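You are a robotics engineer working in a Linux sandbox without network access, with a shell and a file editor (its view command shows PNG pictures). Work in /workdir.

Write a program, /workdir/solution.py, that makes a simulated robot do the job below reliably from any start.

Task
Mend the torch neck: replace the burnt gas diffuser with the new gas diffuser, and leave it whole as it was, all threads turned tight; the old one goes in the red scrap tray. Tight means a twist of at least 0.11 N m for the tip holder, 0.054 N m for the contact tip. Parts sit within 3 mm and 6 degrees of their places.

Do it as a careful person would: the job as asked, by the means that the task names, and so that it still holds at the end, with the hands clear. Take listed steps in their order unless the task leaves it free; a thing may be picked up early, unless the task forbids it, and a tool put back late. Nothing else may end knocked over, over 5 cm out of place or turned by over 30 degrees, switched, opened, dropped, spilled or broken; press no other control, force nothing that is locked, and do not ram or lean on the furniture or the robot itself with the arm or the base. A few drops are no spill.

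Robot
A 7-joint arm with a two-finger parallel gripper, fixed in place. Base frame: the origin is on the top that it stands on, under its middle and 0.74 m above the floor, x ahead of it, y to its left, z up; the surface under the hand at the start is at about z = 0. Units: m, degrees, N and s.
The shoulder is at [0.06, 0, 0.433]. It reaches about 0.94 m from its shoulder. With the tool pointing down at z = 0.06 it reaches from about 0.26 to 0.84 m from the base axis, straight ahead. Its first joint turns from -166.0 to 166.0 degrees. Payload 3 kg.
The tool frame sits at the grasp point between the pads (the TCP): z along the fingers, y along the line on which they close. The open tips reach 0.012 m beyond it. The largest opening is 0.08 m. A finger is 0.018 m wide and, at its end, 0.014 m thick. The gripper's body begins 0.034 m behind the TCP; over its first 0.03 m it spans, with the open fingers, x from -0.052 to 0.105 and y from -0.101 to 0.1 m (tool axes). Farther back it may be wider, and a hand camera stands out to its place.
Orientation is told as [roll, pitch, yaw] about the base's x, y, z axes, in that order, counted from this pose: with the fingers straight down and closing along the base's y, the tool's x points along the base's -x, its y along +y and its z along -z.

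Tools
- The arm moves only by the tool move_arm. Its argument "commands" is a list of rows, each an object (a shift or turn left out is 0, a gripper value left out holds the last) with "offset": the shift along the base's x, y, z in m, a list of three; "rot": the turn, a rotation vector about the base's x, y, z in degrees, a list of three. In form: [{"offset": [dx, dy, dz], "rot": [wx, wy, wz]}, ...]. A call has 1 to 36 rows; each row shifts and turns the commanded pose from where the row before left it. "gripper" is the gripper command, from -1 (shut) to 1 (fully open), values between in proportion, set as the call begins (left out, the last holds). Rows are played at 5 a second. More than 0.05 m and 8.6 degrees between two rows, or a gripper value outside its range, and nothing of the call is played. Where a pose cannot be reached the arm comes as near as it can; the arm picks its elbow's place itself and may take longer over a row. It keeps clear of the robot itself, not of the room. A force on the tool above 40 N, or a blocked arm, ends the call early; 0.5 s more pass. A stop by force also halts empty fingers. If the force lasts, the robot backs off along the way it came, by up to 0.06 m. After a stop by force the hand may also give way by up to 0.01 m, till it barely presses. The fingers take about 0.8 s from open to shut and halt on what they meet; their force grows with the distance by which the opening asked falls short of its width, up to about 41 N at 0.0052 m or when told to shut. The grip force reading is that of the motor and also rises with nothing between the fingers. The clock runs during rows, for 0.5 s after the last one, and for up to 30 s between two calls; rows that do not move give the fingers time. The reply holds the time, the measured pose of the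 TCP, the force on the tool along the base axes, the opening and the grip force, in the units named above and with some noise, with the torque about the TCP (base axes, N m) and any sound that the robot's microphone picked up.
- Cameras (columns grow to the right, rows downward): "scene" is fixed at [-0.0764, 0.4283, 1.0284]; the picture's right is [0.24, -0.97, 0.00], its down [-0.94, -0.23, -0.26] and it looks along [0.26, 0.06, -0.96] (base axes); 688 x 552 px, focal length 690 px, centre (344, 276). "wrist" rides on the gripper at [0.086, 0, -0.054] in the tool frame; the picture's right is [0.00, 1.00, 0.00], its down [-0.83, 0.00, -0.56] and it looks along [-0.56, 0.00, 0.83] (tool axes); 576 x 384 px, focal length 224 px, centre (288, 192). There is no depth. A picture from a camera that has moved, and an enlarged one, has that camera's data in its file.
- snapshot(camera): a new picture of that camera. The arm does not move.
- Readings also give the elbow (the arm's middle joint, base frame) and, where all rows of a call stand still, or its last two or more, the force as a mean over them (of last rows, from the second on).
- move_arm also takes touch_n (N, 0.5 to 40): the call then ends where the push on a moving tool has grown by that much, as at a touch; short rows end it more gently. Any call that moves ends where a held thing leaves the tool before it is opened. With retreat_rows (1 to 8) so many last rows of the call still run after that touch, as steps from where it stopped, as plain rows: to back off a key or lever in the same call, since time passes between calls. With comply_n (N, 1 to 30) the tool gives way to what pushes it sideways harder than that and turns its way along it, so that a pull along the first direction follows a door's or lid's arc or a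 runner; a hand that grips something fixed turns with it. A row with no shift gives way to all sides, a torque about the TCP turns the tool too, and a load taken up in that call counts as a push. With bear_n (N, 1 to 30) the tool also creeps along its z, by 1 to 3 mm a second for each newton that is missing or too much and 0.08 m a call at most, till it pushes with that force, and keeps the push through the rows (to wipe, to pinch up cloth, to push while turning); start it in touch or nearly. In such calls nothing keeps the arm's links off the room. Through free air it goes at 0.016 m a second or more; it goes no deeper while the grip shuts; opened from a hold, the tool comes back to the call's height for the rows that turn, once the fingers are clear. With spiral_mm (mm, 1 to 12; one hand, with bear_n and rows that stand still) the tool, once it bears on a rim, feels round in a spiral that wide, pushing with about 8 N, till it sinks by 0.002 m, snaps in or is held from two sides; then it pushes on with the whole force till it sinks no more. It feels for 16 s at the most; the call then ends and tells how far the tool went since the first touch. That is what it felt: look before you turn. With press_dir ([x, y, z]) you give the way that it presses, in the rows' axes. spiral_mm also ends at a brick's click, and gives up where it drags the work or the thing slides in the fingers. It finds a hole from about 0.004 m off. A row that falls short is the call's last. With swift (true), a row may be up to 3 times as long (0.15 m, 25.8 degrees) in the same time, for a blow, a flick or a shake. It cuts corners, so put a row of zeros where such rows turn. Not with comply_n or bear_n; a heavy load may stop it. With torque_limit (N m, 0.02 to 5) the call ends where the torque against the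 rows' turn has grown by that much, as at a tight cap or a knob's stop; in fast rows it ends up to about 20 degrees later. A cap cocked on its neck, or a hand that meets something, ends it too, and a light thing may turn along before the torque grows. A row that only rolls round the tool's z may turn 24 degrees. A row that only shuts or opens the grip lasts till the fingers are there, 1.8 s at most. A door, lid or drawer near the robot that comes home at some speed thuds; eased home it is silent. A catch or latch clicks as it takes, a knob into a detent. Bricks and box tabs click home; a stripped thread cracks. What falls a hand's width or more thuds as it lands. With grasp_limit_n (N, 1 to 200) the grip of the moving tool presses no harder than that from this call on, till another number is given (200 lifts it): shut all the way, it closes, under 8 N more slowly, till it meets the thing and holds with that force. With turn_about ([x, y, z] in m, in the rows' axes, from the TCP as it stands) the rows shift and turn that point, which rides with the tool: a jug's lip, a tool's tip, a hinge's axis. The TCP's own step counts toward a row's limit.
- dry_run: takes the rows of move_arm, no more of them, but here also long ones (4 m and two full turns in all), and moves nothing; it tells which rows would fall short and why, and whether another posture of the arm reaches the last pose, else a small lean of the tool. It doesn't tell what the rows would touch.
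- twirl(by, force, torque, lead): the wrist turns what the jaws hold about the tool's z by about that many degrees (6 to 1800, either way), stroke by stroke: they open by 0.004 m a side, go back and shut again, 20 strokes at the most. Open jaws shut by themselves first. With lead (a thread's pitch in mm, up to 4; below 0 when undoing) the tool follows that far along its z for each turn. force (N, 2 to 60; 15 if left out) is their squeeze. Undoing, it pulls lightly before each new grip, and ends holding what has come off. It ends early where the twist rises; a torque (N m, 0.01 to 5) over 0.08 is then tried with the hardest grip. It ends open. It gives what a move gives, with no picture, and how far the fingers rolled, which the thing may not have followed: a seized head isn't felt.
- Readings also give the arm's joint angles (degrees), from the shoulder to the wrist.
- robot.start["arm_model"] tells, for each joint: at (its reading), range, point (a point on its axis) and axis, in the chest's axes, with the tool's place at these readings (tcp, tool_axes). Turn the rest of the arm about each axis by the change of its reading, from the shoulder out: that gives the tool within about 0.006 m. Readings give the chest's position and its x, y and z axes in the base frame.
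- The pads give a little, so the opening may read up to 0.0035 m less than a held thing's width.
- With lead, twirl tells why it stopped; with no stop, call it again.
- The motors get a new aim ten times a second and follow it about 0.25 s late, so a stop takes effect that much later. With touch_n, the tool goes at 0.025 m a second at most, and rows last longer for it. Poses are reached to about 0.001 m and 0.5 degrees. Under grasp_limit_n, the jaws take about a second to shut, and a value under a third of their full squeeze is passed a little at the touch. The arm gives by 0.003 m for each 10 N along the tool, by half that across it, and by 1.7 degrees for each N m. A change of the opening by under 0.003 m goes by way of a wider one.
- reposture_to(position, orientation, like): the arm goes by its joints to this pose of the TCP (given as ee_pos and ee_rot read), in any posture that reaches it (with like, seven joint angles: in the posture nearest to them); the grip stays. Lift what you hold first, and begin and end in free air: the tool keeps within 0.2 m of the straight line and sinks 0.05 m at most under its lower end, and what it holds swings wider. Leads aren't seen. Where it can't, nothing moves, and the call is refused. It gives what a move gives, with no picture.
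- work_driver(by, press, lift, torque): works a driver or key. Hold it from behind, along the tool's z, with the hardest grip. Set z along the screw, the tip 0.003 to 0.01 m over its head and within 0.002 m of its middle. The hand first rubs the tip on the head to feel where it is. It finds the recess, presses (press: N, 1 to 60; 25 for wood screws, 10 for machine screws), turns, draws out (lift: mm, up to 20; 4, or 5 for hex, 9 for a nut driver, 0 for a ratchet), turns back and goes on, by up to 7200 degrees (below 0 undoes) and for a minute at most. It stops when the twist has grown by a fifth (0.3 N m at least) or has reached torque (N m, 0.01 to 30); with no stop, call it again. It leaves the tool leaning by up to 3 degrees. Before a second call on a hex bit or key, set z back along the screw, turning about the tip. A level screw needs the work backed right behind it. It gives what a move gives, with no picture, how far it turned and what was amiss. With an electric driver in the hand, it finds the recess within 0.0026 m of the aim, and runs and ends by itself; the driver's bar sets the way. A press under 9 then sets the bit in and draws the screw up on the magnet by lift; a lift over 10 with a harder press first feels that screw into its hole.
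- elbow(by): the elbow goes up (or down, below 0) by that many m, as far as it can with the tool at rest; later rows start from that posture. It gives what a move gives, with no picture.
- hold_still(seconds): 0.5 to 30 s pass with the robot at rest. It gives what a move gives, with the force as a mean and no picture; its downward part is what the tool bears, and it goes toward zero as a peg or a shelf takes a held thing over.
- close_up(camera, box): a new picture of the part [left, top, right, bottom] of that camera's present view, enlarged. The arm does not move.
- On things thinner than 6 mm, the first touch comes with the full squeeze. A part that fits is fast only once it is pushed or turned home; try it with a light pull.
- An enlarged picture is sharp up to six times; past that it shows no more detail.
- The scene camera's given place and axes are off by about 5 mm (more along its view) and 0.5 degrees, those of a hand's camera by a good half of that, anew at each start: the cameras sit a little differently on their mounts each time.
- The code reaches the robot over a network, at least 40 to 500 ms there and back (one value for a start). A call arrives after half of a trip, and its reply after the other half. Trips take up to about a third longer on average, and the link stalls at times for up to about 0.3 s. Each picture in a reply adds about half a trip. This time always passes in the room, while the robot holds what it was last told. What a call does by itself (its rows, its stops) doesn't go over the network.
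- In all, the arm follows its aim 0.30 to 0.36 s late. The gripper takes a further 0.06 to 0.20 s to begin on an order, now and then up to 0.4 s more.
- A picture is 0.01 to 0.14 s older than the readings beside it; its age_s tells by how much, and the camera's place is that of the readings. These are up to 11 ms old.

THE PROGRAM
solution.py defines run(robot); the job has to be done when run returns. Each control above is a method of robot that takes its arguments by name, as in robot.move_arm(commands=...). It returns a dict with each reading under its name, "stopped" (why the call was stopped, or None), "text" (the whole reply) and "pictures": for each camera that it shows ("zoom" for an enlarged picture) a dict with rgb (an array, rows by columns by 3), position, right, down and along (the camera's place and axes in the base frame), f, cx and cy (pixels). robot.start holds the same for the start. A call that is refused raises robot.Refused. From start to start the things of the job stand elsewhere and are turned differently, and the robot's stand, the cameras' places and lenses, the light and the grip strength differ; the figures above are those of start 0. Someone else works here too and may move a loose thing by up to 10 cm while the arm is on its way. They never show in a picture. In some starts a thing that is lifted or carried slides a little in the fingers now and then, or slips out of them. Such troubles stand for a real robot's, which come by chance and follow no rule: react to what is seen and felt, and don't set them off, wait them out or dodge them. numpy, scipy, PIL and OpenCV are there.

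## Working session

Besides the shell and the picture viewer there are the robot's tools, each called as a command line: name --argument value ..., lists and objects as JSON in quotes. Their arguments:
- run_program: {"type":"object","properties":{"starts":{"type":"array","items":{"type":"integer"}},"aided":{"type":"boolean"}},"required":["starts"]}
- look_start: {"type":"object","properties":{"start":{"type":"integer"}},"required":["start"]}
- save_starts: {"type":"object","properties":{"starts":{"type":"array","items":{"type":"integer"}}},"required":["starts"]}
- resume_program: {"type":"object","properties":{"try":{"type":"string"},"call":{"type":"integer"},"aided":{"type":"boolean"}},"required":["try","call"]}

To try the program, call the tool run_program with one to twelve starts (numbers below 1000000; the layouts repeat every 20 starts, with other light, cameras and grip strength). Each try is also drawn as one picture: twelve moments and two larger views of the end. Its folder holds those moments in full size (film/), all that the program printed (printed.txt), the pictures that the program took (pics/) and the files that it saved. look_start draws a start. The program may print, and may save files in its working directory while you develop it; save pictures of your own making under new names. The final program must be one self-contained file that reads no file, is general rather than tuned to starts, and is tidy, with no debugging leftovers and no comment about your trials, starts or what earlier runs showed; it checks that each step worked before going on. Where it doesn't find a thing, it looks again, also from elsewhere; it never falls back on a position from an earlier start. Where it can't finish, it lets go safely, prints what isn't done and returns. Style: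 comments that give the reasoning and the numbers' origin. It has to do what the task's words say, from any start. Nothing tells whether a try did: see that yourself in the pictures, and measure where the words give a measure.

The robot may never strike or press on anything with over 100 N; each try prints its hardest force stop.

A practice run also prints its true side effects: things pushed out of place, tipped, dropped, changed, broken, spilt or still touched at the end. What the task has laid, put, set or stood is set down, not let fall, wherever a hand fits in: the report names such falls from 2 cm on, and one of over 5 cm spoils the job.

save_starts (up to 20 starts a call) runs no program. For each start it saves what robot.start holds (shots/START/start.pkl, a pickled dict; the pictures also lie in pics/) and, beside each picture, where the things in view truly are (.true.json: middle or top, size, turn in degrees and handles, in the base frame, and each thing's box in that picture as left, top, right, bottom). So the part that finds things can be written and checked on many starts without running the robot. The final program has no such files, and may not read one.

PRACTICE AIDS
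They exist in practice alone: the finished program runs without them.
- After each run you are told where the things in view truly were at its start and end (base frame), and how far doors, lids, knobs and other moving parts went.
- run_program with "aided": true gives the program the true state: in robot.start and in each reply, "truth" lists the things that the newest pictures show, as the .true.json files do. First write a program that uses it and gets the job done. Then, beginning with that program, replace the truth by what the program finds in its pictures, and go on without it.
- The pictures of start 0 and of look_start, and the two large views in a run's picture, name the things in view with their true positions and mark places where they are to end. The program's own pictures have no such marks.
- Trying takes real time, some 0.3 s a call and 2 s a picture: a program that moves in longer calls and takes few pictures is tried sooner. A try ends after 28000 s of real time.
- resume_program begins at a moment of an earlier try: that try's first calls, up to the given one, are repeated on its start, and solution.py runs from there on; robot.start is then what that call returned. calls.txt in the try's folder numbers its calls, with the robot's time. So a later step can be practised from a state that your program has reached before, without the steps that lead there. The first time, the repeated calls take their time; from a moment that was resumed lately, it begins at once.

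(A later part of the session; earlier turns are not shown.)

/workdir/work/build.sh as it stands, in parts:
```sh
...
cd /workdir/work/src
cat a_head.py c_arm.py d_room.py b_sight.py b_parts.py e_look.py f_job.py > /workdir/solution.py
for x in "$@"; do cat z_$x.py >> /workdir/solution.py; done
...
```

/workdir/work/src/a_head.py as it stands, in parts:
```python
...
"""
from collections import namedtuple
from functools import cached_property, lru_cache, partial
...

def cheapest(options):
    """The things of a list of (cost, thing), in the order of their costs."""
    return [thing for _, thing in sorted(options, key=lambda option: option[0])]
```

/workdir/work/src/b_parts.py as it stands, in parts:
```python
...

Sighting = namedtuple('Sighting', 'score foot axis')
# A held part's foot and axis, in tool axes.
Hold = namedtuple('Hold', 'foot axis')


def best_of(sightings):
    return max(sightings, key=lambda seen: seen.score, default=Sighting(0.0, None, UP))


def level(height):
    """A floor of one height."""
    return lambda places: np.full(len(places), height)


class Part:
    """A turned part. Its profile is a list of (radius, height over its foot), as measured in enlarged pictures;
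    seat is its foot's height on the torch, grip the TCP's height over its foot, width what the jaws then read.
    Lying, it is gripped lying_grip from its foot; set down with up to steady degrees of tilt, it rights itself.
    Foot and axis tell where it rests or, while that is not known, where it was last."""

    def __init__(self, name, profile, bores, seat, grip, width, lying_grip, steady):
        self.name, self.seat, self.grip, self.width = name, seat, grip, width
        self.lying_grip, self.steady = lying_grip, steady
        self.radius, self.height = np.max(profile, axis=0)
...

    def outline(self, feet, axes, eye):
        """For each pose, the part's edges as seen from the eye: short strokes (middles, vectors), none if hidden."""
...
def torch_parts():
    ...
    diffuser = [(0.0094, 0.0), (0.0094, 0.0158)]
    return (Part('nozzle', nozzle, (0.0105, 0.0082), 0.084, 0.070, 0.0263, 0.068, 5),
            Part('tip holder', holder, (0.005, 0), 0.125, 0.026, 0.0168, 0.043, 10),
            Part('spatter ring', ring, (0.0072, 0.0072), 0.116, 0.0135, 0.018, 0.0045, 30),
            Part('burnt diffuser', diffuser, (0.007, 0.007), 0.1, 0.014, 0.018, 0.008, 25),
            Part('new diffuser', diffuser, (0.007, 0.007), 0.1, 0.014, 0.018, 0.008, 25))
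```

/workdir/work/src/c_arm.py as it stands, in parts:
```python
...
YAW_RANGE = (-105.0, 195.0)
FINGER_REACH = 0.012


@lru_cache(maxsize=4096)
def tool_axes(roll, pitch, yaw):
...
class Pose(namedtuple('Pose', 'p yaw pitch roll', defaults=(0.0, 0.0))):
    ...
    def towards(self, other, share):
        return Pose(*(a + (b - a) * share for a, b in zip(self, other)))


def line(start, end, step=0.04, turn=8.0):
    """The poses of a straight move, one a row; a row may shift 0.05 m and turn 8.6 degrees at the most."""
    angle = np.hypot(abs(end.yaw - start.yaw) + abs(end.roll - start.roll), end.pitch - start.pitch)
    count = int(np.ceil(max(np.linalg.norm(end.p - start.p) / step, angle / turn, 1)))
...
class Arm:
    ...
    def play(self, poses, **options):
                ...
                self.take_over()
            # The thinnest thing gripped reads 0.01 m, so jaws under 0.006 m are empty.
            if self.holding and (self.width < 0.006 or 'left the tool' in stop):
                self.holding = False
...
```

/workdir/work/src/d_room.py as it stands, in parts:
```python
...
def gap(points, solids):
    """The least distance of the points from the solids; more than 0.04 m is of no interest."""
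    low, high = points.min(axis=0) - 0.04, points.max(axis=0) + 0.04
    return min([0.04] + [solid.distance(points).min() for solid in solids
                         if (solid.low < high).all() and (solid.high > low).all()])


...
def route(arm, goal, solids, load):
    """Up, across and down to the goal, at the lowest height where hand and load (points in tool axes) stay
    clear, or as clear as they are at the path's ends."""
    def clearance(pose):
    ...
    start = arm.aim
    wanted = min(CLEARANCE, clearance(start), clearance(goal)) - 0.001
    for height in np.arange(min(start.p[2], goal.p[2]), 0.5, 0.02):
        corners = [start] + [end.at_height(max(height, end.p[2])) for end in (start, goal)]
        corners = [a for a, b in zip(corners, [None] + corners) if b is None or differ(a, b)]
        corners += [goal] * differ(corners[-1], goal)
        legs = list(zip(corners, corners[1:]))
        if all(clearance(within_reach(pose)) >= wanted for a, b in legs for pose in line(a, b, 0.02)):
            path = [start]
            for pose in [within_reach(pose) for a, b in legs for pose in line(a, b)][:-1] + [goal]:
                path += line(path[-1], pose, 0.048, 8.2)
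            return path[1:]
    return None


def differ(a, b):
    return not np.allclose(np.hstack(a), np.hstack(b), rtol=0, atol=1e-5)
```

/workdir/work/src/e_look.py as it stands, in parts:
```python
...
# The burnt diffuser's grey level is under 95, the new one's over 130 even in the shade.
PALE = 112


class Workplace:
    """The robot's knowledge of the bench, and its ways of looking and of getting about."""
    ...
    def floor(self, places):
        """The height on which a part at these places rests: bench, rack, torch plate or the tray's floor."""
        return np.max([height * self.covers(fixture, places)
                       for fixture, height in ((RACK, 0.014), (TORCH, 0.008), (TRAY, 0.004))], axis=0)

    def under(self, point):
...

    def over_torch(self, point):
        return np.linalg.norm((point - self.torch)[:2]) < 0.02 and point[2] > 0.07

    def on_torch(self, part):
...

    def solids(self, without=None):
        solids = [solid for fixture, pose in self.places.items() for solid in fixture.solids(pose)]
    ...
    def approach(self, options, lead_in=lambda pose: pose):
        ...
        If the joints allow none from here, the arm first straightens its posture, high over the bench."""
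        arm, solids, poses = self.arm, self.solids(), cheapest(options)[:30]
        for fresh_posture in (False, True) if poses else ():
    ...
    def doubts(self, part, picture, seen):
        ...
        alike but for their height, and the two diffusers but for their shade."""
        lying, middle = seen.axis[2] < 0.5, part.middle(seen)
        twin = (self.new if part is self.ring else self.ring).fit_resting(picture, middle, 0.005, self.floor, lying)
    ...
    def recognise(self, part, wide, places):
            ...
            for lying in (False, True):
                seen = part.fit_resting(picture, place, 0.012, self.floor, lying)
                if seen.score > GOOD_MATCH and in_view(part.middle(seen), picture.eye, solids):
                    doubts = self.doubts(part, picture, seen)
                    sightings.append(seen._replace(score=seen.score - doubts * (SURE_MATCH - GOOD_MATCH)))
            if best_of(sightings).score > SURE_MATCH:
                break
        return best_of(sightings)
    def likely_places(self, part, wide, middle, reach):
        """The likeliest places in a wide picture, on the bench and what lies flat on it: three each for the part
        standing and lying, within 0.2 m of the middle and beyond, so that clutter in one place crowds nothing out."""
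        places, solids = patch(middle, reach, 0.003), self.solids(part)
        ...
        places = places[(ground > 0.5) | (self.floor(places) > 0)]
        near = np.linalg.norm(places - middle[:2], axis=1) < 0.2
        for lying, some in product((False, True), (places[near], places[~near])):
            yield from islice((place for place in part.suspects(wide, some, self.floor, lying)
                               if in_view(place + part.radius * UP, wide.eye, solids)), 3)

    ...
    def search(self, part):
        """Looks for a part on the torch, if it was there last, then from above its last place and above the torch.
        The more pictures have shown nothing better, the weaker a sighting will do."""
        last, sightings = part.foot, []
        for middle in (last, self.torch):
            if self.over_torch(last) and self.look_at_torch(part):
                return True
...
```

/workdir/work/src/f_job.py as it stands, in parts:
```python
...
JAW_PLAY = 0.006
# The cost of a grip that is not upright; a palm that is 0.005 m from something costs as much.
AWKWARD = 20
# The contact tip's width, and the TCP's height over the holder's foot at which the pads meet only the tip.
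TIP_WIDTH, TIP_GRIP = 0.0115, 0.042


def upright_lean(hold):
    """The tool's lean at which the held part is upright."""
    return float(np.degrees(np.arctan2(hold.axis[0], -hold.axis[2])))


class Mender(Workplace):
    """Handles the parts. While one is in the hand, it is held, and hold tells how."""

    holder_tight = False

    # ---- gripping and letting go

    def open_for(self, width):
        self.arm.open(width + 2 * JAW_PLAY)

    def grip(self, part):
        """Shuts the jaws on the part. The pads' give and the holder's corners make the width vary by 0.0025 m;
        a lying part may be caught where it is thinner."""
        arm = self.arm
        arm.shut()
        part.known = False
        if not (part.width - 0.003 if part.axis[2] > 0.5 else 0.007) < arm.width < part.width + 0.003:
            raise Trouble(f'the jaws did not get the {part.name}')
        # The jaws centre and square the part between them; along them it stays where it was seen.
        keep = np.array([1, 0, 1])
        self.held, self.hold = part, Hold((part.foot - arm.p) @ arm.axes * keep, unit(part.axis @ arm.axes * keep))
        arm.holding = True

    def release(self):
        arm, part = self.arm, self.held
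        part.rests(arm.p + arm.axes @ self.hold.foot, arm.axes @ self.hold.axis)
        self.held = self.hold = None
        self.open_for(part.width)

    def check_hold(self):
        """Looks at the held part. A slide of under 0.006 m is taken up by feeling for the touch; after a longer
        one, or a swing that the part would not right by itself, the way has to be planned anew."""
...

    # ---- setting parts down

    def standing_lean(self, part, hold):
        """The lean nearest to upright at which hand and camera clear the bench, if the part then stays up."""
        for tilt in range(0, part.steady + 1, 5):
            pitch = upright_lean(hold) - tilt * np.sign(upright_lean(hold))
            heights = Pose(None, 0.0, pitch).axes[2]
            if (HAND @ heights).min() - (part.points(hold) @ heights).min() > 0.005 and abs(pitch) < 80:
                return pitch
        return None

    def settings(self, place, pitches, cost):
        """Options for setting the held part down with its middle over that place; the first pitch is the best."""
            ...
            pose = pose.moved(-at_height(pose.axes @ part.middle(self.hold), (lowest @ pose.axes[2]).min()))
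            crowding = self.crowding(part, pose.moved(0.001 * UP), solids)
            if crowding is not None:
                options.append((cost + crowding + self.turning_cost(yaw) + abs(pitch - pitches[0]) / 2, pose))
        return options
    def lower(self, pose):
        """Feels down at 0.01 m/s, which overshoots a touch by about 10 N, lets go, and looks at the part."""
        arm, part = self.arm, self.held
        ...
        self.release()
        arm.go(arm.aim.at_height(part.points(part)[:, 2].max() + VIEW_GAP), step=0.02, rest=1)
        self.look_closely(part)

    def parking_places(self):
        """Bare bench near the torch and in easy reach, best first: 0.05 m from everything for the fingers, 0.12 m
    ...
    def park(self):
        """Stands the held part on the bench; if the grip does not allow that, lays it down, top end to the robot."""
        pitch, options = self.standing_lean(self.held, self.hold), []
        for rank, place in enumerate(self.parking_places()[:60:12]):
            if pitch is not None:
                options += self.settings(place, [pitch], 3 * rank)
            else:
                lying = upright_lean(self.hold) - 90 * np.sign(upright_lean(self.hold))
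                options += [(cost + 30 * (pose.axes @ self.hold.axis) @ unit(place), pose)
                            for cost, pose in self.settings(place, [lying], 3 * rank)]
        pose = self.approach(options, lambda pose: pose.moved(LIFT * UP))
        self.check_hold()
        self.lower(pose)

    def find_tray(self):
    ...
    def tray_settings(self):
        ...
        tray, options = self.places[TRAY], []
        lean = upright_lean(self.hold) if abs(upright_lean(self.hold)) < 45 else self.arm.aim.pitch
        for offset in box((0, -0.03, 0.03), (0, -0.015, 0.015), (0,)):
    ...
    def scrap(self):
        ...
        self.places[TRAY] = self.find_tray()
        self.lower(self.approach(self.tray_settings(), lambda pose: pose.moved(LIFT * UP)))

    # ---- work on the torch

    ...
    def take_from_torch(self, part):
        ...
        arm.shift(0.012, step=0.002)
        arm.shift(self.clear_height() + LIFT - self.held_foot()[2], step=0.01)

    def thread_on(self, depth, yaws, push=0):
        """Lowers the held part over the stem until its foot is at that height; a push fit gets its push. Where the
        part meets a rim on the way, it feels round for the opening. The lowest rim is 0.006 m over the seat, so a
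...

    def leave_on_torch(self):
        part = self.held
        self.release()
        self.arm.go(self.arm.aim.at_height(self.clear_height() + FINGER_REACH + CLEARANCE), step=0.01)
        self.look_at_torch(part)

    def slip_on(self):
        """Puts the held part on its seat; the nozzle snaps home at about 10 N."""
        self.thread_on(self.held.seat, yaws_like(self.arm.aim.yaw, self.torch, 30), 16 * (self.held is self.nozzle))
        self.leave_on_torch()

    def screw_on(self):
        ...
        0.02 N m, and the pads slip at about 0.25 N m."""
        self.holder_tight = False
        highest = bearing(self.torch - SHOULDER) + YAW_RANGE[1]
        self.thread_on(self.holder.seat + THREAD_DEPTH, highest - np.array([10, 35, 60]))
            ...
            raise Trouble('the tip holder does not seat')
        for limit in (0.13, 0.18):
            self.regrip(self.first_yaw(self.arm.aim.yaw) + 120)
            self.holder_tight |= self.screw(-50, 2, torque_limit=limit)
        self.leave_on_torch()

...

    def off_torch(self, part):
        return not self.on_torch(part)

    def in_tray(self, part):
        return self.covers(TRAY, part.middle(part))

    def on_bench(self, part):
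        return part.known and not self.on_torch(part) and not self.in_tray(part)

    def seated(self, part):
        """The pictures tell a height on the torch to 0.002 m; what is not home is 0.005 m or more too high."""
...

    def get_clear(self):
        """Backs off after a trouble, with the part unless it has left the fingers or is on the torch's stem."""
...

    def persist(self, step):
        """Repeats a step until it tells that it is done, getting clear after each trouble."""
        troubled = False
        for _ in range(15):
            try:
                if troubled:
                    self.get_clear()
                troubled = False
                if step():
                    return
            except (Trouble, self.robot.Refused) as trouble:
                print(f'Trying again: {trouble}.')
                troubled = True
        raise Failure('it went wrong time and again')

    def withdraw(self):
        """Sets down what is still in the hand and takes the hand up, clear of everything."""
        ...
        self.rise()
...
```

```bash
cd /workdir; work/build.sh
```

```text
1515 /workdir/solution.py
```

run_program --starts '[20,21,26]'

```text
start 20: the program ran to its end; ended at 542 s after 278 calls; force stops 0; side effects: none; picture: runs/032_start20/film.png
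truly, at the start (base frame, m): new gas diffuser middle [0.211, 0.432, 0.022], turned -36.0 degrees; contact tip middle [0.19, 0.55, 0.161], turned -90.0 degrees; gas nozzle middle [0.19, 0.55, 0.133], turned -90.0 degrees; red scrap tray top [0.075, 0.715, 0.004], turned -106.0 degrees
truly, at the end (base frame, m): contact tip middle [0.19, 0.55, 0.161], turned 128.0 degrees; gas nozzle middle [0.19, 0.55, 0.133], turned -92.0 degrees; burnt gas diffuser middle [0.077, 0.715, 0.012], turned -130.0 degrees; red scrap tray top [0.075, 0.715, 0.004], turned -106.0 degrees
Trying again: the new diffuser is not where it was.
The torch is mended and the burnt diffuser is scrapped.

start 21: the program ran to its end; ended at 580 s after 276 calls; force stops 0; side effects: none; picture: runs/032_start21/film.png
truly, at the start (base frame, m): new gas diffuser middle [0.34, 0.217, 0.008], turned -54.0 degrees; contact tip middle [0.24, 0.5, 0.161], turned -90.0 degrees; gas nozzle middle [0.24, 0.5, 0.133], turned -90.0 degrees; red scrap tray top [0.162, 0.722, 0.004], turned -75.0 degrees
truly, at the end (base frame, m): contact tip middle [0.24, 0.5, 0.161], turned 139.0 degrees; gas nozzle middle [0.24, 0.5, 0.133], turned -91.0 degrees; burnt gas diffuser middle [0.165, 0.721, 0.012], turned -71.0 degrees; red scrap tray top [0.162, 0.722, 0.004], turned -75.0 degrees
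The torch is mended and the burnt diffuser is scrapped.

start 26: the program ran to its end; ended at 501 s after 263 calls; force stops 0; side effects: none; picture: runs/032_start26/film.png
truly, at the start (base frame, m): new gas diffuser middle [0.098, 0.32, 0.008], turned 176.0 degrees; contact tip middle [0.19, 0.4, 0.161], turned -90.0 degrees; gas nozzle middle [0.19, 0.4, 0.133], turned -90.0 degrees; red scrap tray top [0.226, 0.663, 0.004], turned -91.0 degrees; leaflet middle [0.409, 0.531, 0.133], turned -96.0 degrees
truly, at the end (base frame, m): contact tip middle [0.19, 0.4, 0.161], turned 149.0 degrees; gas nozzle middle [0.19, 0.4, 0.133], turned -90.0 degrees; burnt gas diffuser middle [0.229, 0.664, 0.012], turned -94.0 degrees; red scrap tray top [0.226, 0.663, 0.004], turned -91.0 degrees; leaflet middle [0.409, 0.531, 0.133], turned -96.0 degrees
The torch is mended and the burnt diffuser is scrapped.
```

```bash
cd /workdir; cp solution.py work/solution_032.py; cp -r work/src work/src_032; cd work; cat > /tmp/e1.py <<'EOF'
from sub import sub
sub('d_room.py',
('''    """Up, across and down to the goal, at the lowest height where hand and load (points in tool axes) stay
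    clear, or as clear as they are at the path's ends."""''',
'''    """Up, across and down to the goal, at the lowest height where hand and load (points in tool axes) stay clear.
    Up and down, and across only if there is no other way, it will do that they stay as clear as at the path's ends."""'''),
('''    wanted = min(CLEARANCE, clearance(start), clearance(goal)) - 0.001
    for height in np.arange(min(start.p[2], goal.p[2]), 0.5, 0.02):
        corners = [start] + [end.at_height(max(height, end.p[2])) for end in (start, goal)]
        corners = [a for a, b in zip(corners, [None] + corners) if b is None or differ(a, b)]
        corners += [goal] * differ(corners[-1], goal)
        legs = list(zip(corners, corners[1:]))
        if all(clearance(within_reach(pose)) >= wanted for a, b in legs for pose in line(a, b, 0.02)):
            path = [start]
            for pose in [within_reach(pose) for a, b in legs for pose in line(a, b)][:-1] + [goal]:
                path += line(path[-1], pose, 0.048, 8.2)
            return path[1:]
    return None


def differ(a, b):
    return not np.allclose(np.hstack(a), np.hstack(b), rtol=0, atol=1e-5)
''','''    up, down = (min(CLEARANCE, clearance(end)) for end in (start, goal))
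    for across in sorted({CLEARANCE, min(up, down)}, reverse=True):
        for height in np.arange(min(start.p[2], goal.p[2]), 0.5, 0.02):
            high = [end.at_height(max(height, end.p[2])) for end in (start, goal)]
            legs = [(start, high[0], up), (*high, across), (high[1], goal, down)]
            if all(clearance(within_reach(pose)) > least - 0.001 for a, b, least in legs for pose in line(a, b, 0.02)):
                # The arm follows 0.3 s late: a row of rest keeps it from cutting a corner.
                poses = [within_reach(pose) for a, b, _ in legs for pose in line(a, b) + [b]]
                path = [start]
                for pose in poses[:-2] + [goal]:
                    path += line(path[-1], pose, 0.048, 8.2)
                return path[1:]
    return None
'''))
sub('b_parts.py',
('''Sighting = namedtuple('Sighting', 'score foot axis')
# A held part's foot and axis, in tool axes.
Hold = namedtuple('Hold', 'foot axis')


def best_of''','''Sighting = namedtuple('Sighting', 'score foot axis')


class Hold(namedtuple('Hold', 'foot axis')):
    """A held part's foot and axis, in tool axes."""

    @property
    def endwise(self):
        """Whether the jaws press on the part's ends."""
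        return abs(self.axis[1]) > 0.7

    @property
    def lean(self):
        """The tool's pitch at which the part is upright; it lies level at a pitch of 90 degrees less."""
        return 90.0 if self.endwise else float(np.degrees(np.arctan2(self.axis[0], -self.axis[2])))


def stands(pose):
    return pose.axis[2] > 0.9


def best_of'''),
('''    Lying, it is gripped lying_grip from its foot; set down with up to steady degrees of tilt, it rights itself.
''','''    Lying, it is gripped at one of the lying_grips from its foot, best at the first; set down with up to steady
    degrees of tilt, it rights itself.
'''),
('width, lying_grip, steady):','width, lying_grips, steady):'),
('self.lying_grip, self.steady = lying_grip, steady','self.lying_grips, self.steady = lying_grips, steady'),
('''    def outline(self, feet''','''    def span(self, axes):
        """The opening that the part takes up between jaws with these axes; they meet 0.04 m of its length at most."""
        along = min(abs(self.axis @ axes[:, 1]), 1.0)
        return round(self.width * np.sqrt(1 - along ** 2) + min(self.height, 0.04) * along, 3)

    def hold_in(self, tcp, axes):
        """How the part comes to sit in jaws that shut there: they centre it and turn it square to them, while
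        along their faces it stays where it is."""
        loose = Hold(None, self.axis @ axes)
        axis = unit(loose.axis * ([0, 1, 0] if loose.endwise else [1, 0, 1]))
        along = self.height / 2 if loose.endwise else (tcp - self.foot) @ self.axis
        return Hold((self.foot + along * self.axis - tcp) @ axes * [1, 0, 1] - along * axis, axis)

    def outline(self, feet'''),
("0.084, 0.070, 0.0263, 0.068, 5)","0.084, 0.070, 0.0263, (0.068, 0.055, 0.04, 0.025, 0.01, 0.085), 5)"),
("0.125, 0.026, 0.0168, 0.043, 10)","0.125, 0.026, 0.0168, (0.043, 0.016, 0.005, 0.036, 0.05), 10)"),
("0.018, 0.0045, 30)","0.018, (0.0045,), 30)"),
("Part('burnt diffuser', diffuser, (0.007, 0.007), 0.1, 0.014, 0.018, 0.008, 25)","Part('burnt diffuser', diffuser, (0.007, 0.007), 0.1, 0.014, 0.018, (0.008,), 25)"),
("Part('new diffuser', diffuser, (0.007, 0.007), 0.1, 0.014, 0.018, 0.008, 25)","Part('new diffuser', diffuser, (0.007, 0.007), 0.1, 0.014, 0.018, (0.008,), 25)"),
)
sub('e_look.py',
('''PALE = 112
''','''PALE = 112
# The heights of the level faces that a part may rest on.
FLOORS = {TRAY: 0.004, TORCH: 0.008, RACK: 0.014}
'''),
('''        return np.max([height * self.covers(fixture, places)
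                       for fixture, height in ((RACK, 0.014), (TORCH, 0.008), (TRAY, 0.004))], axis=0)
''','''        return np.max([height * self.covers(fixture, places) for fixture, height in FLOORS.items()], axis=0)
'''),
('''    def over_torch(self, point):
        return np.linalg.norm((point - self.torch)[:2]) < 0.02 and point[2] > 0.07
''','''    def over_torch(self, point, within=0.02):
        return np.linalg.norm((point - self.torch)[:2]) < within and point[2] > 0.07
'''),
("cheapest(options)[:30]","cheapest(options)[:60]"),
("lying, middle = seen.axis[2] < 0.5, part.middle(seen)","lying, middle = not stands(seen), part.middle(seen)"),
('''                seen = part.fit_resting(picture, place, 0.012, self.floor, lying)
                if seen.score''','''                seen = part.fit_resting(picture, place, 0.012, self.floor, lying)
                if lying and not part.short and gap(part.points(seen), solids) < 0.01:
                    # It may lean on what is beside it. That freedom alone gains up to 0.04.
                    leaning = part.fit_leaning(picture, seen, self.floor)
                    seen = best_of([seen, leaning._replace(score=leaning.score - 0.04)])
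                if seen.score'''),
('''        standing and lying, within 0.2 m of the middle and beyond, so that clutter in one place crowds nothing out."""''',
'''        standing and lying, within 0.2 m of the middle, on the rack and beyond, so that clutter crowds nothing out."""'''),
('''        near = np.linalg.norm(places - middle[:2], axis=1) < 0.2
        for lying, some in product((False, True), (places[near], places[~near])):
            yield from islice((place for place in part.suspects(wide, some, self.floor, lying)
''','''        near, racked = np.linalg.norm(places - middle[:2], axis=1) < 0.2, self.covers(RACK, places)
        for lying, some in product((False, True), (near & ~racked, racked, ~near & ~racked)):
            yield from islice((place for place in part.suspects(wide, places[some], self.floor, lying)
'''),
('''        """Looks for a part on the torch, if it was there last, then from above its last place and above the torch.
        The more pictures have shown nothing better, the weaker a sighting will do."""''',
'''        """Looks for a part on the torch, if it may have fallen there, then from above its last place and above the
        torch. The more pictures have shown nothing better, the weaker a sighting will do."""'''),
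('''            if self.over_torch(last) and self.look_at_torch(part):''',
'''            # The hand travels up to 0.15 m before a slip stops it.
            if self.over_torch(last, 0.15) and self.look_at_torch(part):'''),
)
EOF
python /tmp/e1.py
python - <<'EOF'
p='/workdir/work/src/f_job.py'; s=open(p).read()
a=s.index('# The cost of a grip that is not upright'); b=s.index('    # ---- setting parts down')
s=s[:a]+'''# The contact tip's width, and the TCP's height over the holder's foot at which the pads meet only the tip.
TIP_WIDTH, TIP_GRIP = 0.0115, 0.042
# Costs rank the ways to grip, about one for a degree of lean or skew. These are for a grip after which the part has
# to be set down and taken anew, for one that has failed or is blind, for one that cannot stand the part up, and for
# moving a neighbour away first.
AWKWARD, DOUBTFUL, CLUMSY, HINDERED = 20, 50, 100, 200


class Mender(Workplace):
    """Handles the parts. While one is in the hand, it is held, and hold tells how."""

    def __init__(self, robot):
        super().__init__(robot)
        self.failed_grasps = []

    # ---- gripping and letting go

    def open_for(self, width):
        self.arm.open(width + 2 * JAW_PLAY)

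    def grip(self, part):
        """Shuts the jaws on the part. The pads' give and the holder's corners make the width vary by 0.0025 m;
        a lying part may be caught where it is thinner."""
        arm = self.arm
        arm.shut()
        part.known = False
        if not (part.width - 0.003 if stands(part) else EMPTY) < arm.width < part.span(arm.axes) + 0.003:
            raise Trouble(f'the jaws did not get the {part.name}')
        self.held, self.hold, arm.holding = part, part.hold_in(arm.p, arm.axes), True

    def release(self):
        arm, part = self.arm, self.held
        part.rests(self.held_foot(), arm.axes @ self.hold.axis)
        self.held = self.hold = None
        self.open_for(part.width)

    def check_hold(self):
        """Looks at the held part. A slide of under 0.006 m is taken up by feeling for the touch; after a longer
        one, or a swing that the part would not right by itself, the way has to be planned anew."""
        arm, part, before = self.arm, self.held, self.hold
        if before.endwise:
            return
        picture = Picture(self.robot.snapshot(camera='wrist')['pictures']['wrist'], arm.axes @ self.camera_error)
        seen = part.fit_held(picture, arm.p, arm.axes, before)
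        hold = Hold((seen.foot - arm.p) @ arm.axes * [1, 0, 1], seen.axis @ arm.axes)
        slide = abs(hold.foot @ hold.axis - before.foot @ before.axis)
        if seen.score > GOOD_MATCH and (slide > 0.006 or abs(hold.lean - before.lean) > part.steady + 3):
            self.hold = hold
            raise Trouble(f'the {part.name} has slid in the fingers')

    def holding_pose(self, foot, yaw):
        """The downward pose that puts the held part's foot there."""
        pose = Pose(foot, yaw)
        return pose.moved(-pose.axes @ self.hold.foot)

    def held_foot(self):
        return self.arm.p + self.arm.axes @ self.hold.foot

    # ---- taking parts from the bench

    def grip_poses(self, part, turned):
        """Places for the hand, turned like that, with their costs. The fingertips stay 0.0015 m over the part's
        floor, or over a higher one beside it if they then still reach down to the part's middle."""
        middle = part.middle(part)
        floor = self.floor(middle)
        tips = (finger_points(part.span(turned.axes) + 2 * JAW_PLAY) @ turned.axes[2]).min()
        grips = (part.grip,) if stands(part) else part.lying_grips
        asides = (0, -0.003, 0.003) if stands(part) or part.short else (0,)
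        floors = [floor] + [height for height in FLOORS.values() if floor < height < middle[2] + 0.001]
        for height, along, aside in product(floors, grips, asides):
            point = part.foot + along * part.axis + aside * heading(turned.yaw)
            pose = turned._replace(p=at_height(point, max(point[2], height + 0.0015 - tips)))
            yield 1000 * (abs(aside) + 3 * (height - floor)) + AWKWARD * (along != grips[0]), pose

    def lead_in(self, part, pose):
        """The pose from which the part is looked at before that grasp."""
        return pose.backed(VIEW_GAP + max(part.height - part.grip, 0) * stands(part))

    def grasp_cost(self, part, pose, solids):
        """A standing part is best gripped upright; a lying one with a lean towards its top end, so that the opposite
        lean stands it up, and failing that anyhow, to be laid down in the open."""
        if stands(part):
            cost = AWKWARD * bool(pose.pitch or pose.roll) + abs(pose.pitch) / 2
        else:
            lean = standing_lean(part, part.hold_in(pose.p, pose.axes))
            cost = CLUMSY + abs(pose.pitch) / 2 if lean is None else abs(lean) / 2
        eye = self.lead_in(part, pose).p + pose.axes @ self.camera
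        doubts = [not in_view(part.middle(part), eye, solids)] + [pose.resembles(old) for old in self.failed_grasps]
        return cost + 60 * abs(part.axis @ pose.axes[:, 1]) + DOUBTFUL * sum(doubts) + self.turning_cost(pose.yaw)

    def grasps(self, part, orientations):
        """Options for gripping the part: the best one for each of these orientations."""
        solids, itself, options = self.solids(part), [Solid(part.points(part))], []
        for turned in orientations:
            found = []
            for cost, pose in self.grip_poses(part, turned):
                crowded = crowding(pose, part.span(pose.axes), solids)
                if crowded is not None and hand_gap(pose, itself) > 0.002:
                    found.append((cost + crowded + self.grasp_cost(part, pose, solids), pose))
                    if not crowded:
                        break
            options += sorted(found, key=cost_of)[:1]
        return options

    def all_grasps(self, part):
        """A part may be gripped with a lean if it is far off or hemmed in. The jaws turn it square as they shut, so
        they may be rolled a little to a short standing one, and askew to a lying one or, if it is short, endwise."""
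        leans = [(pitch, 0) for pitch in range(-30, 51, 10 if stands(part) else 5)]
        if stands(part):
            leans += [(0, roll) for roll in (10, -10, 15, -15) if part.short]
            yaws = yaws_like(self.arm.aim.yaw, part.foot, 10)
        else:
            skews = (0, 15, -15) + ((75, 90, 105) if part.short else (30, -30))
            yaws = np.hstack([yaws_like(bearing(part.axis) + skew, part.foot, 180) for skew in skews])
        return self.grasps(part, [Pose(None, yaw, *lean) for yaw, lean in product(yaws, leans)])

    def first_to_take(self, part):
        """The part with its grasps; or, where it is hemmed in, a neighbour under the palm that can be moved away."""
        grasps = self.all_grasps(part)
        if min(map(cost_of, grasps), default=np.inf) > HINDERED:
            for other in self.parts:
                if other is not part and self.on_bench(other) and np.linalg.norm(other.foot - part.foot) < 0.14:
                    options = self.all_grasps(other)
                    if options:
                        return other, options
        return part, grasps

    def take_from_bench(self, part, grasps):
        """Looks at the part from just above, since it may have been moved meanwhile, and grips it if it is there."""
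        arm, foot, axis = self.arm, part.foot, part.axis
        self.open_for(part.width)
        pose = self.approach(grasps, partial(self.lead_in, part))
        self.failed_grasps.append(pose)
        self.look_closely(part)
        if part.short and part.axis @ axis < 0:
            # Ring and diffuser look the same from both ends.
            part.foot, part.axis = part.foot + part.height * part.axis, -part.axis
        if not part.known or part.axis @ axis < 0.9 or np.linalg.norm(part.foot - foot) > 0.015:
            raise Trouble(f'the {part.name} is not where it was')
        turn = 0.0 if stands(part) else wrap(bearing(part.axis) - bearing(axis))
        poses = cheapest(self.grasps(part, [pose._replace(yaw=pose.yaw + turn)]))
        if not poses:
            raise Trouble(f'the {part.name} needs another grip')
        self.open_for(part.span(poses[0].axes))
        arm.go(self.lead_in(part, poses[0]).backed(-0.01))
        if arm.go(poses[0], step=0.004, rest=1, touch_n=5) and np.linalg.norm(arm.p - poses[0].p) > 0.003:
            raise Trouble(f'the fingers met something beside the {part.name}')
        self.grip(part)
        arm.go(arm.aim.backed(LIFT), step=0.01)
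        self.failed_grasps.clear()

'''+s[b:]
open(p,'w').write(s)
EOF
cat > /tmp/e2.py <<'EOF'
from sub import sub
sub('a_head.py',
('''def cheapest(options):
    """The things of a list of (cost, thing), in the order of their costs."""
    return [thing for _, thing in sorted(options, key=lambda option: option[0])]
''','''def cost_of(option):
    return option[0]


def cheapest(options):
    """The things of a list of options (cost, thing), in the order of their costs."""
    return [thing for _, thing in sorted(options, key=cost_of)]
'''))
sub('c_arm.py',
('''FINGER_REACH = 0.012
''','''FINGER_REACH = 0.012
# The thinnest thing gripped reads 0.008 m, so jaws that read less than this are empty.
EMPTY = 0.006
'''),
('''            # The thinnest thing gripped reads 0.01 m, so jaws under 0.006 m are empty.
            if self.holding and (self.width < 0.006 or''','''            if self.holding and (self.width < EMPTY or'''),
('''zip(self, other)))
''','''zip(self, other)))

    def resembles(self, other):
        """Whether the two are within 0.02 m and about 20 degrees."""
        return np.linalg.norm(self.p - other.p) < 0.02 and abs(self.axes - other.axes).max() < 0.35
'''))
sub('f_job.py',
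('''

class Mender(Workplace):''','''

def crowding(pose, width, solids):
    """A cost for what the fingers, open for that width or shut on it, and the hand lack of a comfortable clearance;
    None if they would touch or the arm could not lift from there."""
    fingers = min(finger_gap(pose, width + play, solids) for play in (0, 2 * JAW_PLAY))
    if fingers < 0.0005 or overreach(pose) or overreach(pose.moved(LIFT * UP)):
        return None
    hand = hand_gap(pose, solids)
    return 3000 * (max(0.012 - hand, 0) + 2 * max(0.005 - fingers, 0)) if hand > 0.003 else None


def standing_lean(part, hold):
    """The lean nearest to upright at which hand and camera clear the bench, if the part then stays up."""
    for tilt in range(0, part.steady + 1, 5) if not hold.endwise else ():
        pitch = hold.lean - tilt * np.sign(hold.lean)
        heights = Pose(None, 0.0, pitch).axes[2]
        if (HAND @ heights).min() - (part.points(hold) @ heights).min() > 0.005 and abs(pitch) < 80:
            return pitch
    return None


class Mender(Workplace):'''),
('''    def standing_lean(self, part, hold):
        """The lean nearest to upright at which hand and camera clear the bench, if the part then stays up."""
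        for tilt in range(0, part.steady + 1, 5):
            pitch = upright_lean(hold) - tilt * np.sign(upright_lean(hold))
            heights = Pose(None, 0.0, pitch).axes[2]
            if (HAND @ heights).min() - (part.points(hold) @ heights).min() > 0.005 and abs(pitch) < 80:
                return pitch
        return None

''',''),
('''            crowding = self.crowding(part, pose.moved(0.001 * UP), solids)
            if crowding is not None:
                options.append((cost + crowding + self''','''            crowded = crowding(pose.moved(0.001 * UP), part.width, solids)
            if crowded is not None:
                options.append((cost + crowded + self'''),
('''lets go, and looks at the part."""''','''lets go, and sees where the part is."""'''),
('''step=0.02, rest=1)
        self.look_closely(part)
''','''step=0.02, rest=1)
        if not self.look_closely(part):
            self.search(part)
'''),
('''        pitch, options = self.standing_lean(self.held, self.hold), []
        for rank, place in enumerate(self.parking_places()[:60:12]):
            if pitch is not None:
                options += self.settings(place, [pitch], 3 * rank)
            else:
                lying = upright_lean(self.hold) - 90 * np.sign(upright_lean(self.hold))
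                options += [(cost + 30 * (pose.axes @ self.hold.axis) @ unit(place), pose)
                            for cost, pose in self.settings(place, [lying], 3 * rank)]
        pose = self.approach(options, lambda pose: pose.moved(LIFT * UP))
        self.check_hold()
        self.lower(pose)
''','''        part, hold, options = self.held, self.hold, []
        lean = standing_lean(part, hold)
        pitches = (hold.lean - 90 * np.sign(hold.lean)) * np.array([1, 0.7, 0.4]) if lean is None else [lean]
        for rank, place in enumerate(self.parking_places()[:60:12]):
            options += [(cost + 30 * (pose.axes @ hold.axis) @ unit(place), pose)
                        for cost, pose in self.settings(place, pitches, 3 * rank)]
        pose = self.approach(options, lambda pose: pose.moved(LIFT * UP))
        self.check_hold()
        self.lower(pose)
        return self.on_bench(part)
'''),
("lean = upright_lean(self.hold) if abs(upright_lean(self.hold)) < 45 else","lean = self.hold.lean if abs(self.hold.lean) < 45 else"),
('''        self.lower(self.approach(self.tray_settings(), lambda pose: pose.moved(LIFT * UP)))
''','''        self.lower(self.approach(self.tray_settings(), lambda pose: pose.moved(LIFT * UP)))
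        return self.in_tray(self.burnt)
'''),
('''    def leave_on_torch(self):
        part = self.held
''','''    def leave_on_torch(self):
        """Lets go, and tells whether the part is seen on its seat. The pictures tell a height on the torch to
        0.002 m; what is not home is 0.005 m or more too high."""
        part = self.held
'''),
('''step=0.01)
        self.look_at_torch(part)
''','''step=0.01)
        self.search(part)
        return self.on_torch(part) and abs(part.foot[2] - part.seat) < 0.003
'''),
('''16 * (self.held is self.nozzle))
        self.leave_on_torch()''','''16 * (self.held is self.nozzle))
        return self.leave_on_torch()'''),
('''        self.holder_tight = False
''',''),
('''        for limit in (0.13, 0.18):
''','''        tight = False
        for limit in (0.13, 0.18):
'''),
('''            self.holder_tight |= self.screw(-50, 2, torque_limit=limit)
        self.leave_on_torch()''','''            tight |= self.screw(-50, 2, torque_limit=limit)
        return self.leave_on_torch() and tight'''),
)
p='/workdir/work/src/f_job.py'; s=open(p).read()
a=s.index('    def off_torch(self'); b=s.index('    def get_clear(self')
s=s[:a]+'''    def take(self, part):
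        """Takes the part from wherever it is, once everything that is still needed is accounted for."""
        for other in (part, self.nozzle, self.holder, self.ring, self.new):
            if not other.known:
                self.search(other)
        if self.on_torch(part):
            self.take_from_torch(part)
        else:
            self.take_from_bench(*self.first_to_take(part))

    def bring(self, part, put):
        """One round of taking a part and putting it; tells whether it was then seen in its place. What was only in
        the way is parked in the next round, and so is a part for the torch that is not freshly gripped and upright."""
        to_torch = put in (self.slip_on, self.screw_on)
        if self.held and (to_torch or self.held is not part):
            self.park()
        if not self.held:
            self.take(part)
        return self.held is part and not (to_torch and abs(self.hold.lean) > 3) and put()

'''+s[b:]
a=s.index('    def persist(self'); b=s.index('    def withdraw(self')
s=s[:a]+'''    def persist(self, step):
        """Repeats a step until it tells that it is done, getting clear after each trouble. A trouble that has come
        five times is not chance."""
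        troubles, troubled = Counter(), False
        for _ in range(20):
            try:
                if troubled:
                    self.get_clear()
                troubled = False
                if step():
                    return
            except (Trouble, self.robot.Refused) as trouble:
                troubles[str(trouble)] += 1
                if troubles[str(trouble)] == 5:
                    raise Failure(trouble) from trouble
                print(f'Trying again: {trouble}.')
                troubled = True
        raise Failure('it went wrong time and again')

'''+s[b:]
a=s.index('    def steps(self'); b=s.index('    def mend(self')
s=s[:a]+'''    def steps(self):
        return [('survey the bench', self.survey),
                ('find the new diffuser', partial(self.search, self.new)),
                ('take the nozzle off', partial(self.bring, self.nozzle, self.park)),
                ('unscrew the tip holder', partial(self.bring, self.holder, self.park)),
                ('take the spatter ring off', partial(self.bring, self.ring, self.park)),
                ('scrap the burnt diffuser', partial(self.bring, self.burnt, self.scrap)),
                ('put the new diffuser on', partial(self.bring, self.new, self.slip_on)),
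                ('put the spatter ring on', partial(self.bring, self.ring, self.slip_on)),
                ('screw the tip holder tight', partial(self.bring, self.holder, self.screw_on)),
                ('tighten the contact tip', self.tighten_tip),
                ('push the nozzle on', partial(self.bring, self.nozzle, self.slip_on))]

'''+s[b:]
open(p,'w').write(s)
sub('a_head.py',('from collections import namedtuple','from collections import Counter, namedtuple'))
sub('e_look.py',('''    def solids(self, without''','''    def in_tray(self, part):
        return self.covers(TRAY, part.middle(part))

    def on_bench(self, part):
        return part.known and not self.on_torch(part) and not self.in_tray(part)

    def solids(self, without'''))
sub('z_dev.py',("upright_lean(h)-upright_lean(hold)","h.lean-hold.lean"))
EOF
python /tmp/e2.py; cd /workdir; work/build.sh; grep -n upright_lean solution.py; awk 'length>120{print FILENAME": "FNR}' solution.py; cat work/lib.py
```

```text
1531 /workdir/solution.py
1196:            pitch = upright_lean(hold) - tilt * np.sign(upright_lean(hold))
1248:                lying = upright_lean(self.hold) - 90 * np.sign(upright_lean(self.hold))
1267:        lean = upright_lean(self.hold) if abs(upright_lean(self.hold)) < 45 else self.arm.aim.pitch
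1451:        if self.held is part and (put == self.scrap or abs(upright_lean(self.hold)) < 3):
import sys; sys.path.insert(0,'/workdir/work')
from data import *
import os
exec(''.join(open('/workdir/work/src/'+f).read() for f in ('a_head.py','c_arm.py','d_room.py','b_sight.py','b_parts.py') if os.path.exists('/workdir/work/src/'+f)))
def axes_of(rot): return Rotation.from_euler('xyz',rot,degrees=True).as_matrix()@TOOL_DOWN
def hulls(e):
    A=axes_of(e['rot']); p=np.array(e['p']); F=finger_points(e['w']); 
    H=[F[F[:,1]>0],F[F[:,1]<0],box((-.05,.02),(-.1,.1),(-.04,-.045))]
    pad=box(*[(-.002,.002)]*3)
    return [(h[:,None]+pad).reshape(-1,3)@A.T+p for h in H]
def pic(f,e=None,off=np.zeros(3)):
    c=load(f)
    if e is None or f.endswith('scene.png'): return Picture(c)
    return Picture(c,axes_of(e['rot'])@off,hulls(e))
def rgb(p): return np.clip(np.exp(p.log)-6,0,255).astype(np.uint8)[:,:,::-1].copy()
def dots(im,p,P,col=(0,255,255)):
    for u,v in p.pixels(P).reshape(-1,2):
        if abs(u)<3000 and abs(v)<3000: cv2.circle(im,(int(round(u)),int(round(v))),1,col,-1)
def sheet(ims,cols,sc=1,out='/workdir/work/a.png'):
    h=max(i.shape[0] for i in ims); w=max(i.shape[1] for i in ims)
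    M=np.zeros((h*((len(ims)+cols-1)//cols),w*cols,3),np.uint8)
    for k,i in enumerate(ims): M[k//cols*h:k//cols*h+i.shape[0],k%cols*w:k%cols*w+i.shape[1]]=i
    cv2.imwrite(out,cv2.resize(M,None,fx=sc,fy=sc,interpolation=cv2.INTER_AREA))
def draw(im,p,part,foot,axis,col=(0,255,255)):
    m,s=part.outline(np.array([foot],float),np.array([axis],float),p.eye)
    for a,b in zip(p.pixels(m[0]-s[0]*.25),p.pixels(m[0]+s[0]*.25)):
        if np.linalg.norm(a-b)>0: cv2.line(im,tuple((a*8).round().astype(int)),tuple((b*8).round().astype(int)),col,1,cv2.LINE_AA,3)
def ppm(p,P): return p.focal/np.linalg.norm(P-p.eye)
def stand(p,part,guess,reach,step=.002):
    k=ppm(p,guess); z=guess[2]
    return climb(lambda q,share: part.match(p,np.column_stack([q,0*q[:,0]+z]),UP,k*max(.0012*share,.00025)),patch(guess,reach,step),np.array([step,step]))
NOZ,HOLD,RING,OLD,NEW=torch_parts()
def floor_of(t):
    T=at_height(t['gas nozzle']['centre'],0) if 'tip holder' not in t else at_height(t['contact tip']['centre'],0); u=t['contact tip' if 'contact tip' in t else 'gas nozzle']['yaw']+180
    def floor(q):
        l=(np.column_stack([q,0*q[:,0]])-T)@spin(u)
        return np.where((abs(l[:,0]+.237)<.145)&(abs(l[:,1])<.035),.014,np.where((abs(l[:,0]-.0485)<.089)&(abs(l[:,1])<.044),.006,0.))
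    return floor,TTraceback (most recent call last):
  File "/tmp/e1.py", line 1, in <module>
    from sub import sub
ModuleNotFoundError: No module named 'sub'
Traceback (most recent call last):
  File "/tmp/e2.py", line 1, in <module>
    from sub import sub
ModuleNotFoundError: No module named 'sub'
```

```bash
cd /workdir/work; export PYTHONPATH=/workdir/work; python /tmp/e1.py && python /tmp/e2.py; cd /workdir; work/build.sh; grep -n upright_lean solution.py; awk 'length>120{print FILENAME": "FNR}' solution.py
```

```text
1577 /workdir/solution.py
```

```bash
cd /workdir/work; cat > t_cov2.py <<'EOF'
import sys; sys.path.insert(0,'/workdir/work')
from t_search import *
rng=np.random.default_rng(int(sys.argv[1])); 
for which in ('nozzle','holder','ring','new'):
  for lying in (False,True):
    res=[]; ts=[]; holes=[]
    for n in (0,1,2,3,4,5,6,7,14,15,16,17):
        e=[e for f,e,t in shots(f'030_start{n}')][20]
        J=job(n,e); part=getattr(J,which); T=J.places[TORCH]
        for p in J.parts[:4]:
            if p.seat>=part.seat or p is J.nozzle: p.known=False
        if which=='nozzle':
            for p in J.parts[1:4]: p.known=True
        for k in range(3):
            while 1:
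                u,v=rng.uniform(-.1,.16),rng.uniform(-.08,.08)
                c=J.under(placed(np.array([u,v,0]),T,T[2])); a=heading(rng.uniform(0,360))
                part.rests(*((c+part.radius*UP-a*part.height/2,a) if lying else (c,)))
                if gap(part.points(part)+(.002 if lying else .0005)*UP,J.solids(part))>0: break
            t0=time.time(); G=J.all_grasps(part); ts.append(time.time()-t0)
            res.append(min(map(cost_of,G),default=999))
            if not G: holes.append((n,round(u,3),round(v,3),round(wrap(bearing(a)-T[2]))))
    res=np.array(res); print(which,lying,'none',(res==999).sum(),'/',len(res),'>200',((res>200)&(res<999)).sum(),'>100',((res>100)&(res<=200)).sum(),'t',np.round([np.mean(ts),max(ts)],1),holes,flush=True)
EOF
OMP_NUM_THREADS=1 timeout 570 python t_cov2.py 0
```

```text
nozzle False none 0 / 36 >200 0 >100 0 t [4.9 7.7] []
nozzle True none 2 / 36 >200 0 >100 15 t [4.8 8.7] [(5, 0.097, -0.061, -2), (6, -0.001, -0.041, 16)]
holder False none 1 / 36 >200 0 >100 0 t [ 5.1 10.5] [(7, 0.028, 0.027, 44)]
```

```bash
cd /workdir/work; cat > t_prof.py <<'EOF'
import sys; sys.path.insert(0,'/workdir/work')
from t_search import *
import cProfile,pstats
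def setup(n,which,u,v,ang,lying):
    e=[e for f,e,t in shots(f'030_start{n}')][20]
    J=job(n,e); part=getattr(J,which); T=J.places[TORCH]
    for p in J.parts[:4]:
        if p.seat>=part.seat or p is J.nozzle: p.known=False
    if which=='nozzle':
        for p in J.parts[1:4]: p.known=True
    c=J.under(placed(np.array([u,v,0]),T,T[2])); a=heading(ang+T[2])
    part.rests(*((c+part.radius*UP-a*part.height/2,a) if lying else (c,)))
    return J,part
J,part=setup(3,'new',-.08,.07,0,False)
cProfile.run('G=J.all_grasps(part)','/tmp/p'); pstats.Stats('/tmp/p').sort_stats('cumtime').print_stats(14)
for args in [(5,'nozzle',.097,-.061,-2,True),(6,'nozzle',-.001,-.041,16,True),(7,'holder',.028,.027,0,False)]:
    J,part=setup(*args); T=J.places[TORCH]; print(args,T,J.places.get(LEAFLET),part.middle(part))
    S=J.solids(part); why=Counter()
    yaws=np.hstack([yaws_like(bearing(part.axis)+k,part.foot,180) for k in (0,15,-15,30,-30)]) if args[-1] else yaws_like(0,part.foot,10)
    for yaw,pitch in product(yaws,range(-30,51,10)):
        for c,pose in J.grip_poses(part,Pose(None,yaw,pitch,0)):
            w=part.span(pose.axes)
            if min(finger_gap(pose,w+p,S) for p in (0,.012))<.0005: why['fingers']+=1
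            elif overreach(pose) or overreach(pose.moved(LIFT*UP)): why['reach']+=1
            elif hand_gap(pose,S)<=.003: why['hand',int(np.argmin([hand_gap(pose,[s]) for s in S]))]+=1
            else: why['itself']+=1
    print(why)
EOF
OMP_NUM_THREADS=1 python t_prof.py 2>&1 | grep -v '^$' | cut -c1-200
```

```text
Tue Dec 22 00:52:13 2026    /tmp/p
         1485323 function calls (1480887 primitive calls) in 8.080 seconds
   Ordered by: cumulative time
   List reduced from 142 to 14 due to restriction <14>
   ncalls  tottime  percall  cumtime  percall filename:lineno(function)
        1    0.000    0.000    8.080    8.080 {built-in method builtins.exec}
        1    0.000    0.000    8.080    8.080 <string>:1(<module>)
        1    0.001    0.001    8.080    8.080 <string>:423(all_grasps)
        1    0.031    0.031    8.079    8.079 <string>:409(grasps)
     2214    0.049    0.000    6.448    0.003 <string>:307(crowding)
    10839    0.791    0.000    5.184    0.000 <string>:334(gap)
     2875    0.311    0.000    4.422    0.002 <string>:346(hand_gap)
   348409    2.396    0.000    2.396    0.000 {method 'reduce' of 'numpy.ufunc' objects}
    39855    1.461    0.000    1.882    0.000 <string>:276(distance)
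21136/16708    0.043    0.000    1.746    0.000 {built-in method builtins.min}
     6642    0.013    0.000    1.711    0.000 <string>:310(<genexpr>)
     4428    0.115    0.000    1.697    0.000 <string>:352(finger_gap)
   228002    0.265    0.000    1.232    0.000 {method 'all' of 'numpy.ndarray' objects}
     7303    0.454    0.000    1.079    0.000 <string>:126(arm_points)
(5, 'nozzle', 0.097, -0.061, -2, True) [ 0.2392  0.3998 90.6447] [  0.3507   0.5416 265.8457] [0.2991 0.4975 0.0133]
Counter({'fingers': 1339, ('hand', 14): 162, 'reach': 11})
(6, 'nozzle', -0.001, -0.041, 16, True) [ 0.1897  0.4005 90.3175] [  0.3138   0.5411 264.4183] [0.2307 0.3997 0.0213]
Counter({'fingers': 428, ('hand', 14): 131, ('hand', 5): 34, ('hand', 4): 32, ('hand', 3): 7, ('hand', 15): 6, ('hand', 1): 5, ('hand', 6): 4, ('hand', 13): 1})
(7, 'holder', 0.028, 0.027, 0, False) [ 0.2405  0.5002 89.8651] [  0.3652   0.5729 263.6116] [0.2135 0.5283 0.0346]
Counter({'fingers': 1620})
```

```bash
cd /workdir/work; export PYTHONPATH=/workdir/work; python - <<'EOF'
from sub import sub
sub('d_room.py',('''    low, high = points.min(axis=0) - 0.04, points.max(axis=0) + 0.04
    return min([0.04] + [solid.distance(points).min() for solid in solids
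                         if (solid.low < high).all() and (solid.high > low).all()])
''','''    points = np.asfortranarray(points)
    low, high = points.min(axis=0) - 0.04, points.max(axis=0) + 0.04
    return min([0.04] + [solid.distance(points).min() for solid in solids
                         if all(solid.low < high) and all(solid.high > low)])
'''))
EOF
OMP_NUM_THREADS=1 python t_prof.py 2>&1 | grep -v '^$' | cut -c1-200 | head -12; cd ..; work/build.sh dev drops; uptime
```

```text
Traceback (most recent call last):
  File "/workdir/work/t_prof.py", line 2, in <module>
    from t_search import *
  File "/workdir/work/t_search.py", line 2, in <module>
    from lib import *
  File "/workdir/work/lib.py", line 2, in <module>
    from data import *
  File "/workdir/work/data.py", line 3, in <module>
    from geo import load
  File "/workdir/work/geo.py", line 1, in <module>
    import numpy as np, json, cv2
ModuleNotFoundError: No module named 'cv2'
1688 /workdir/solution.py
 00:52:39 up  6:16,  0 users,  load average: 0.76, 0.84, 0.62
```

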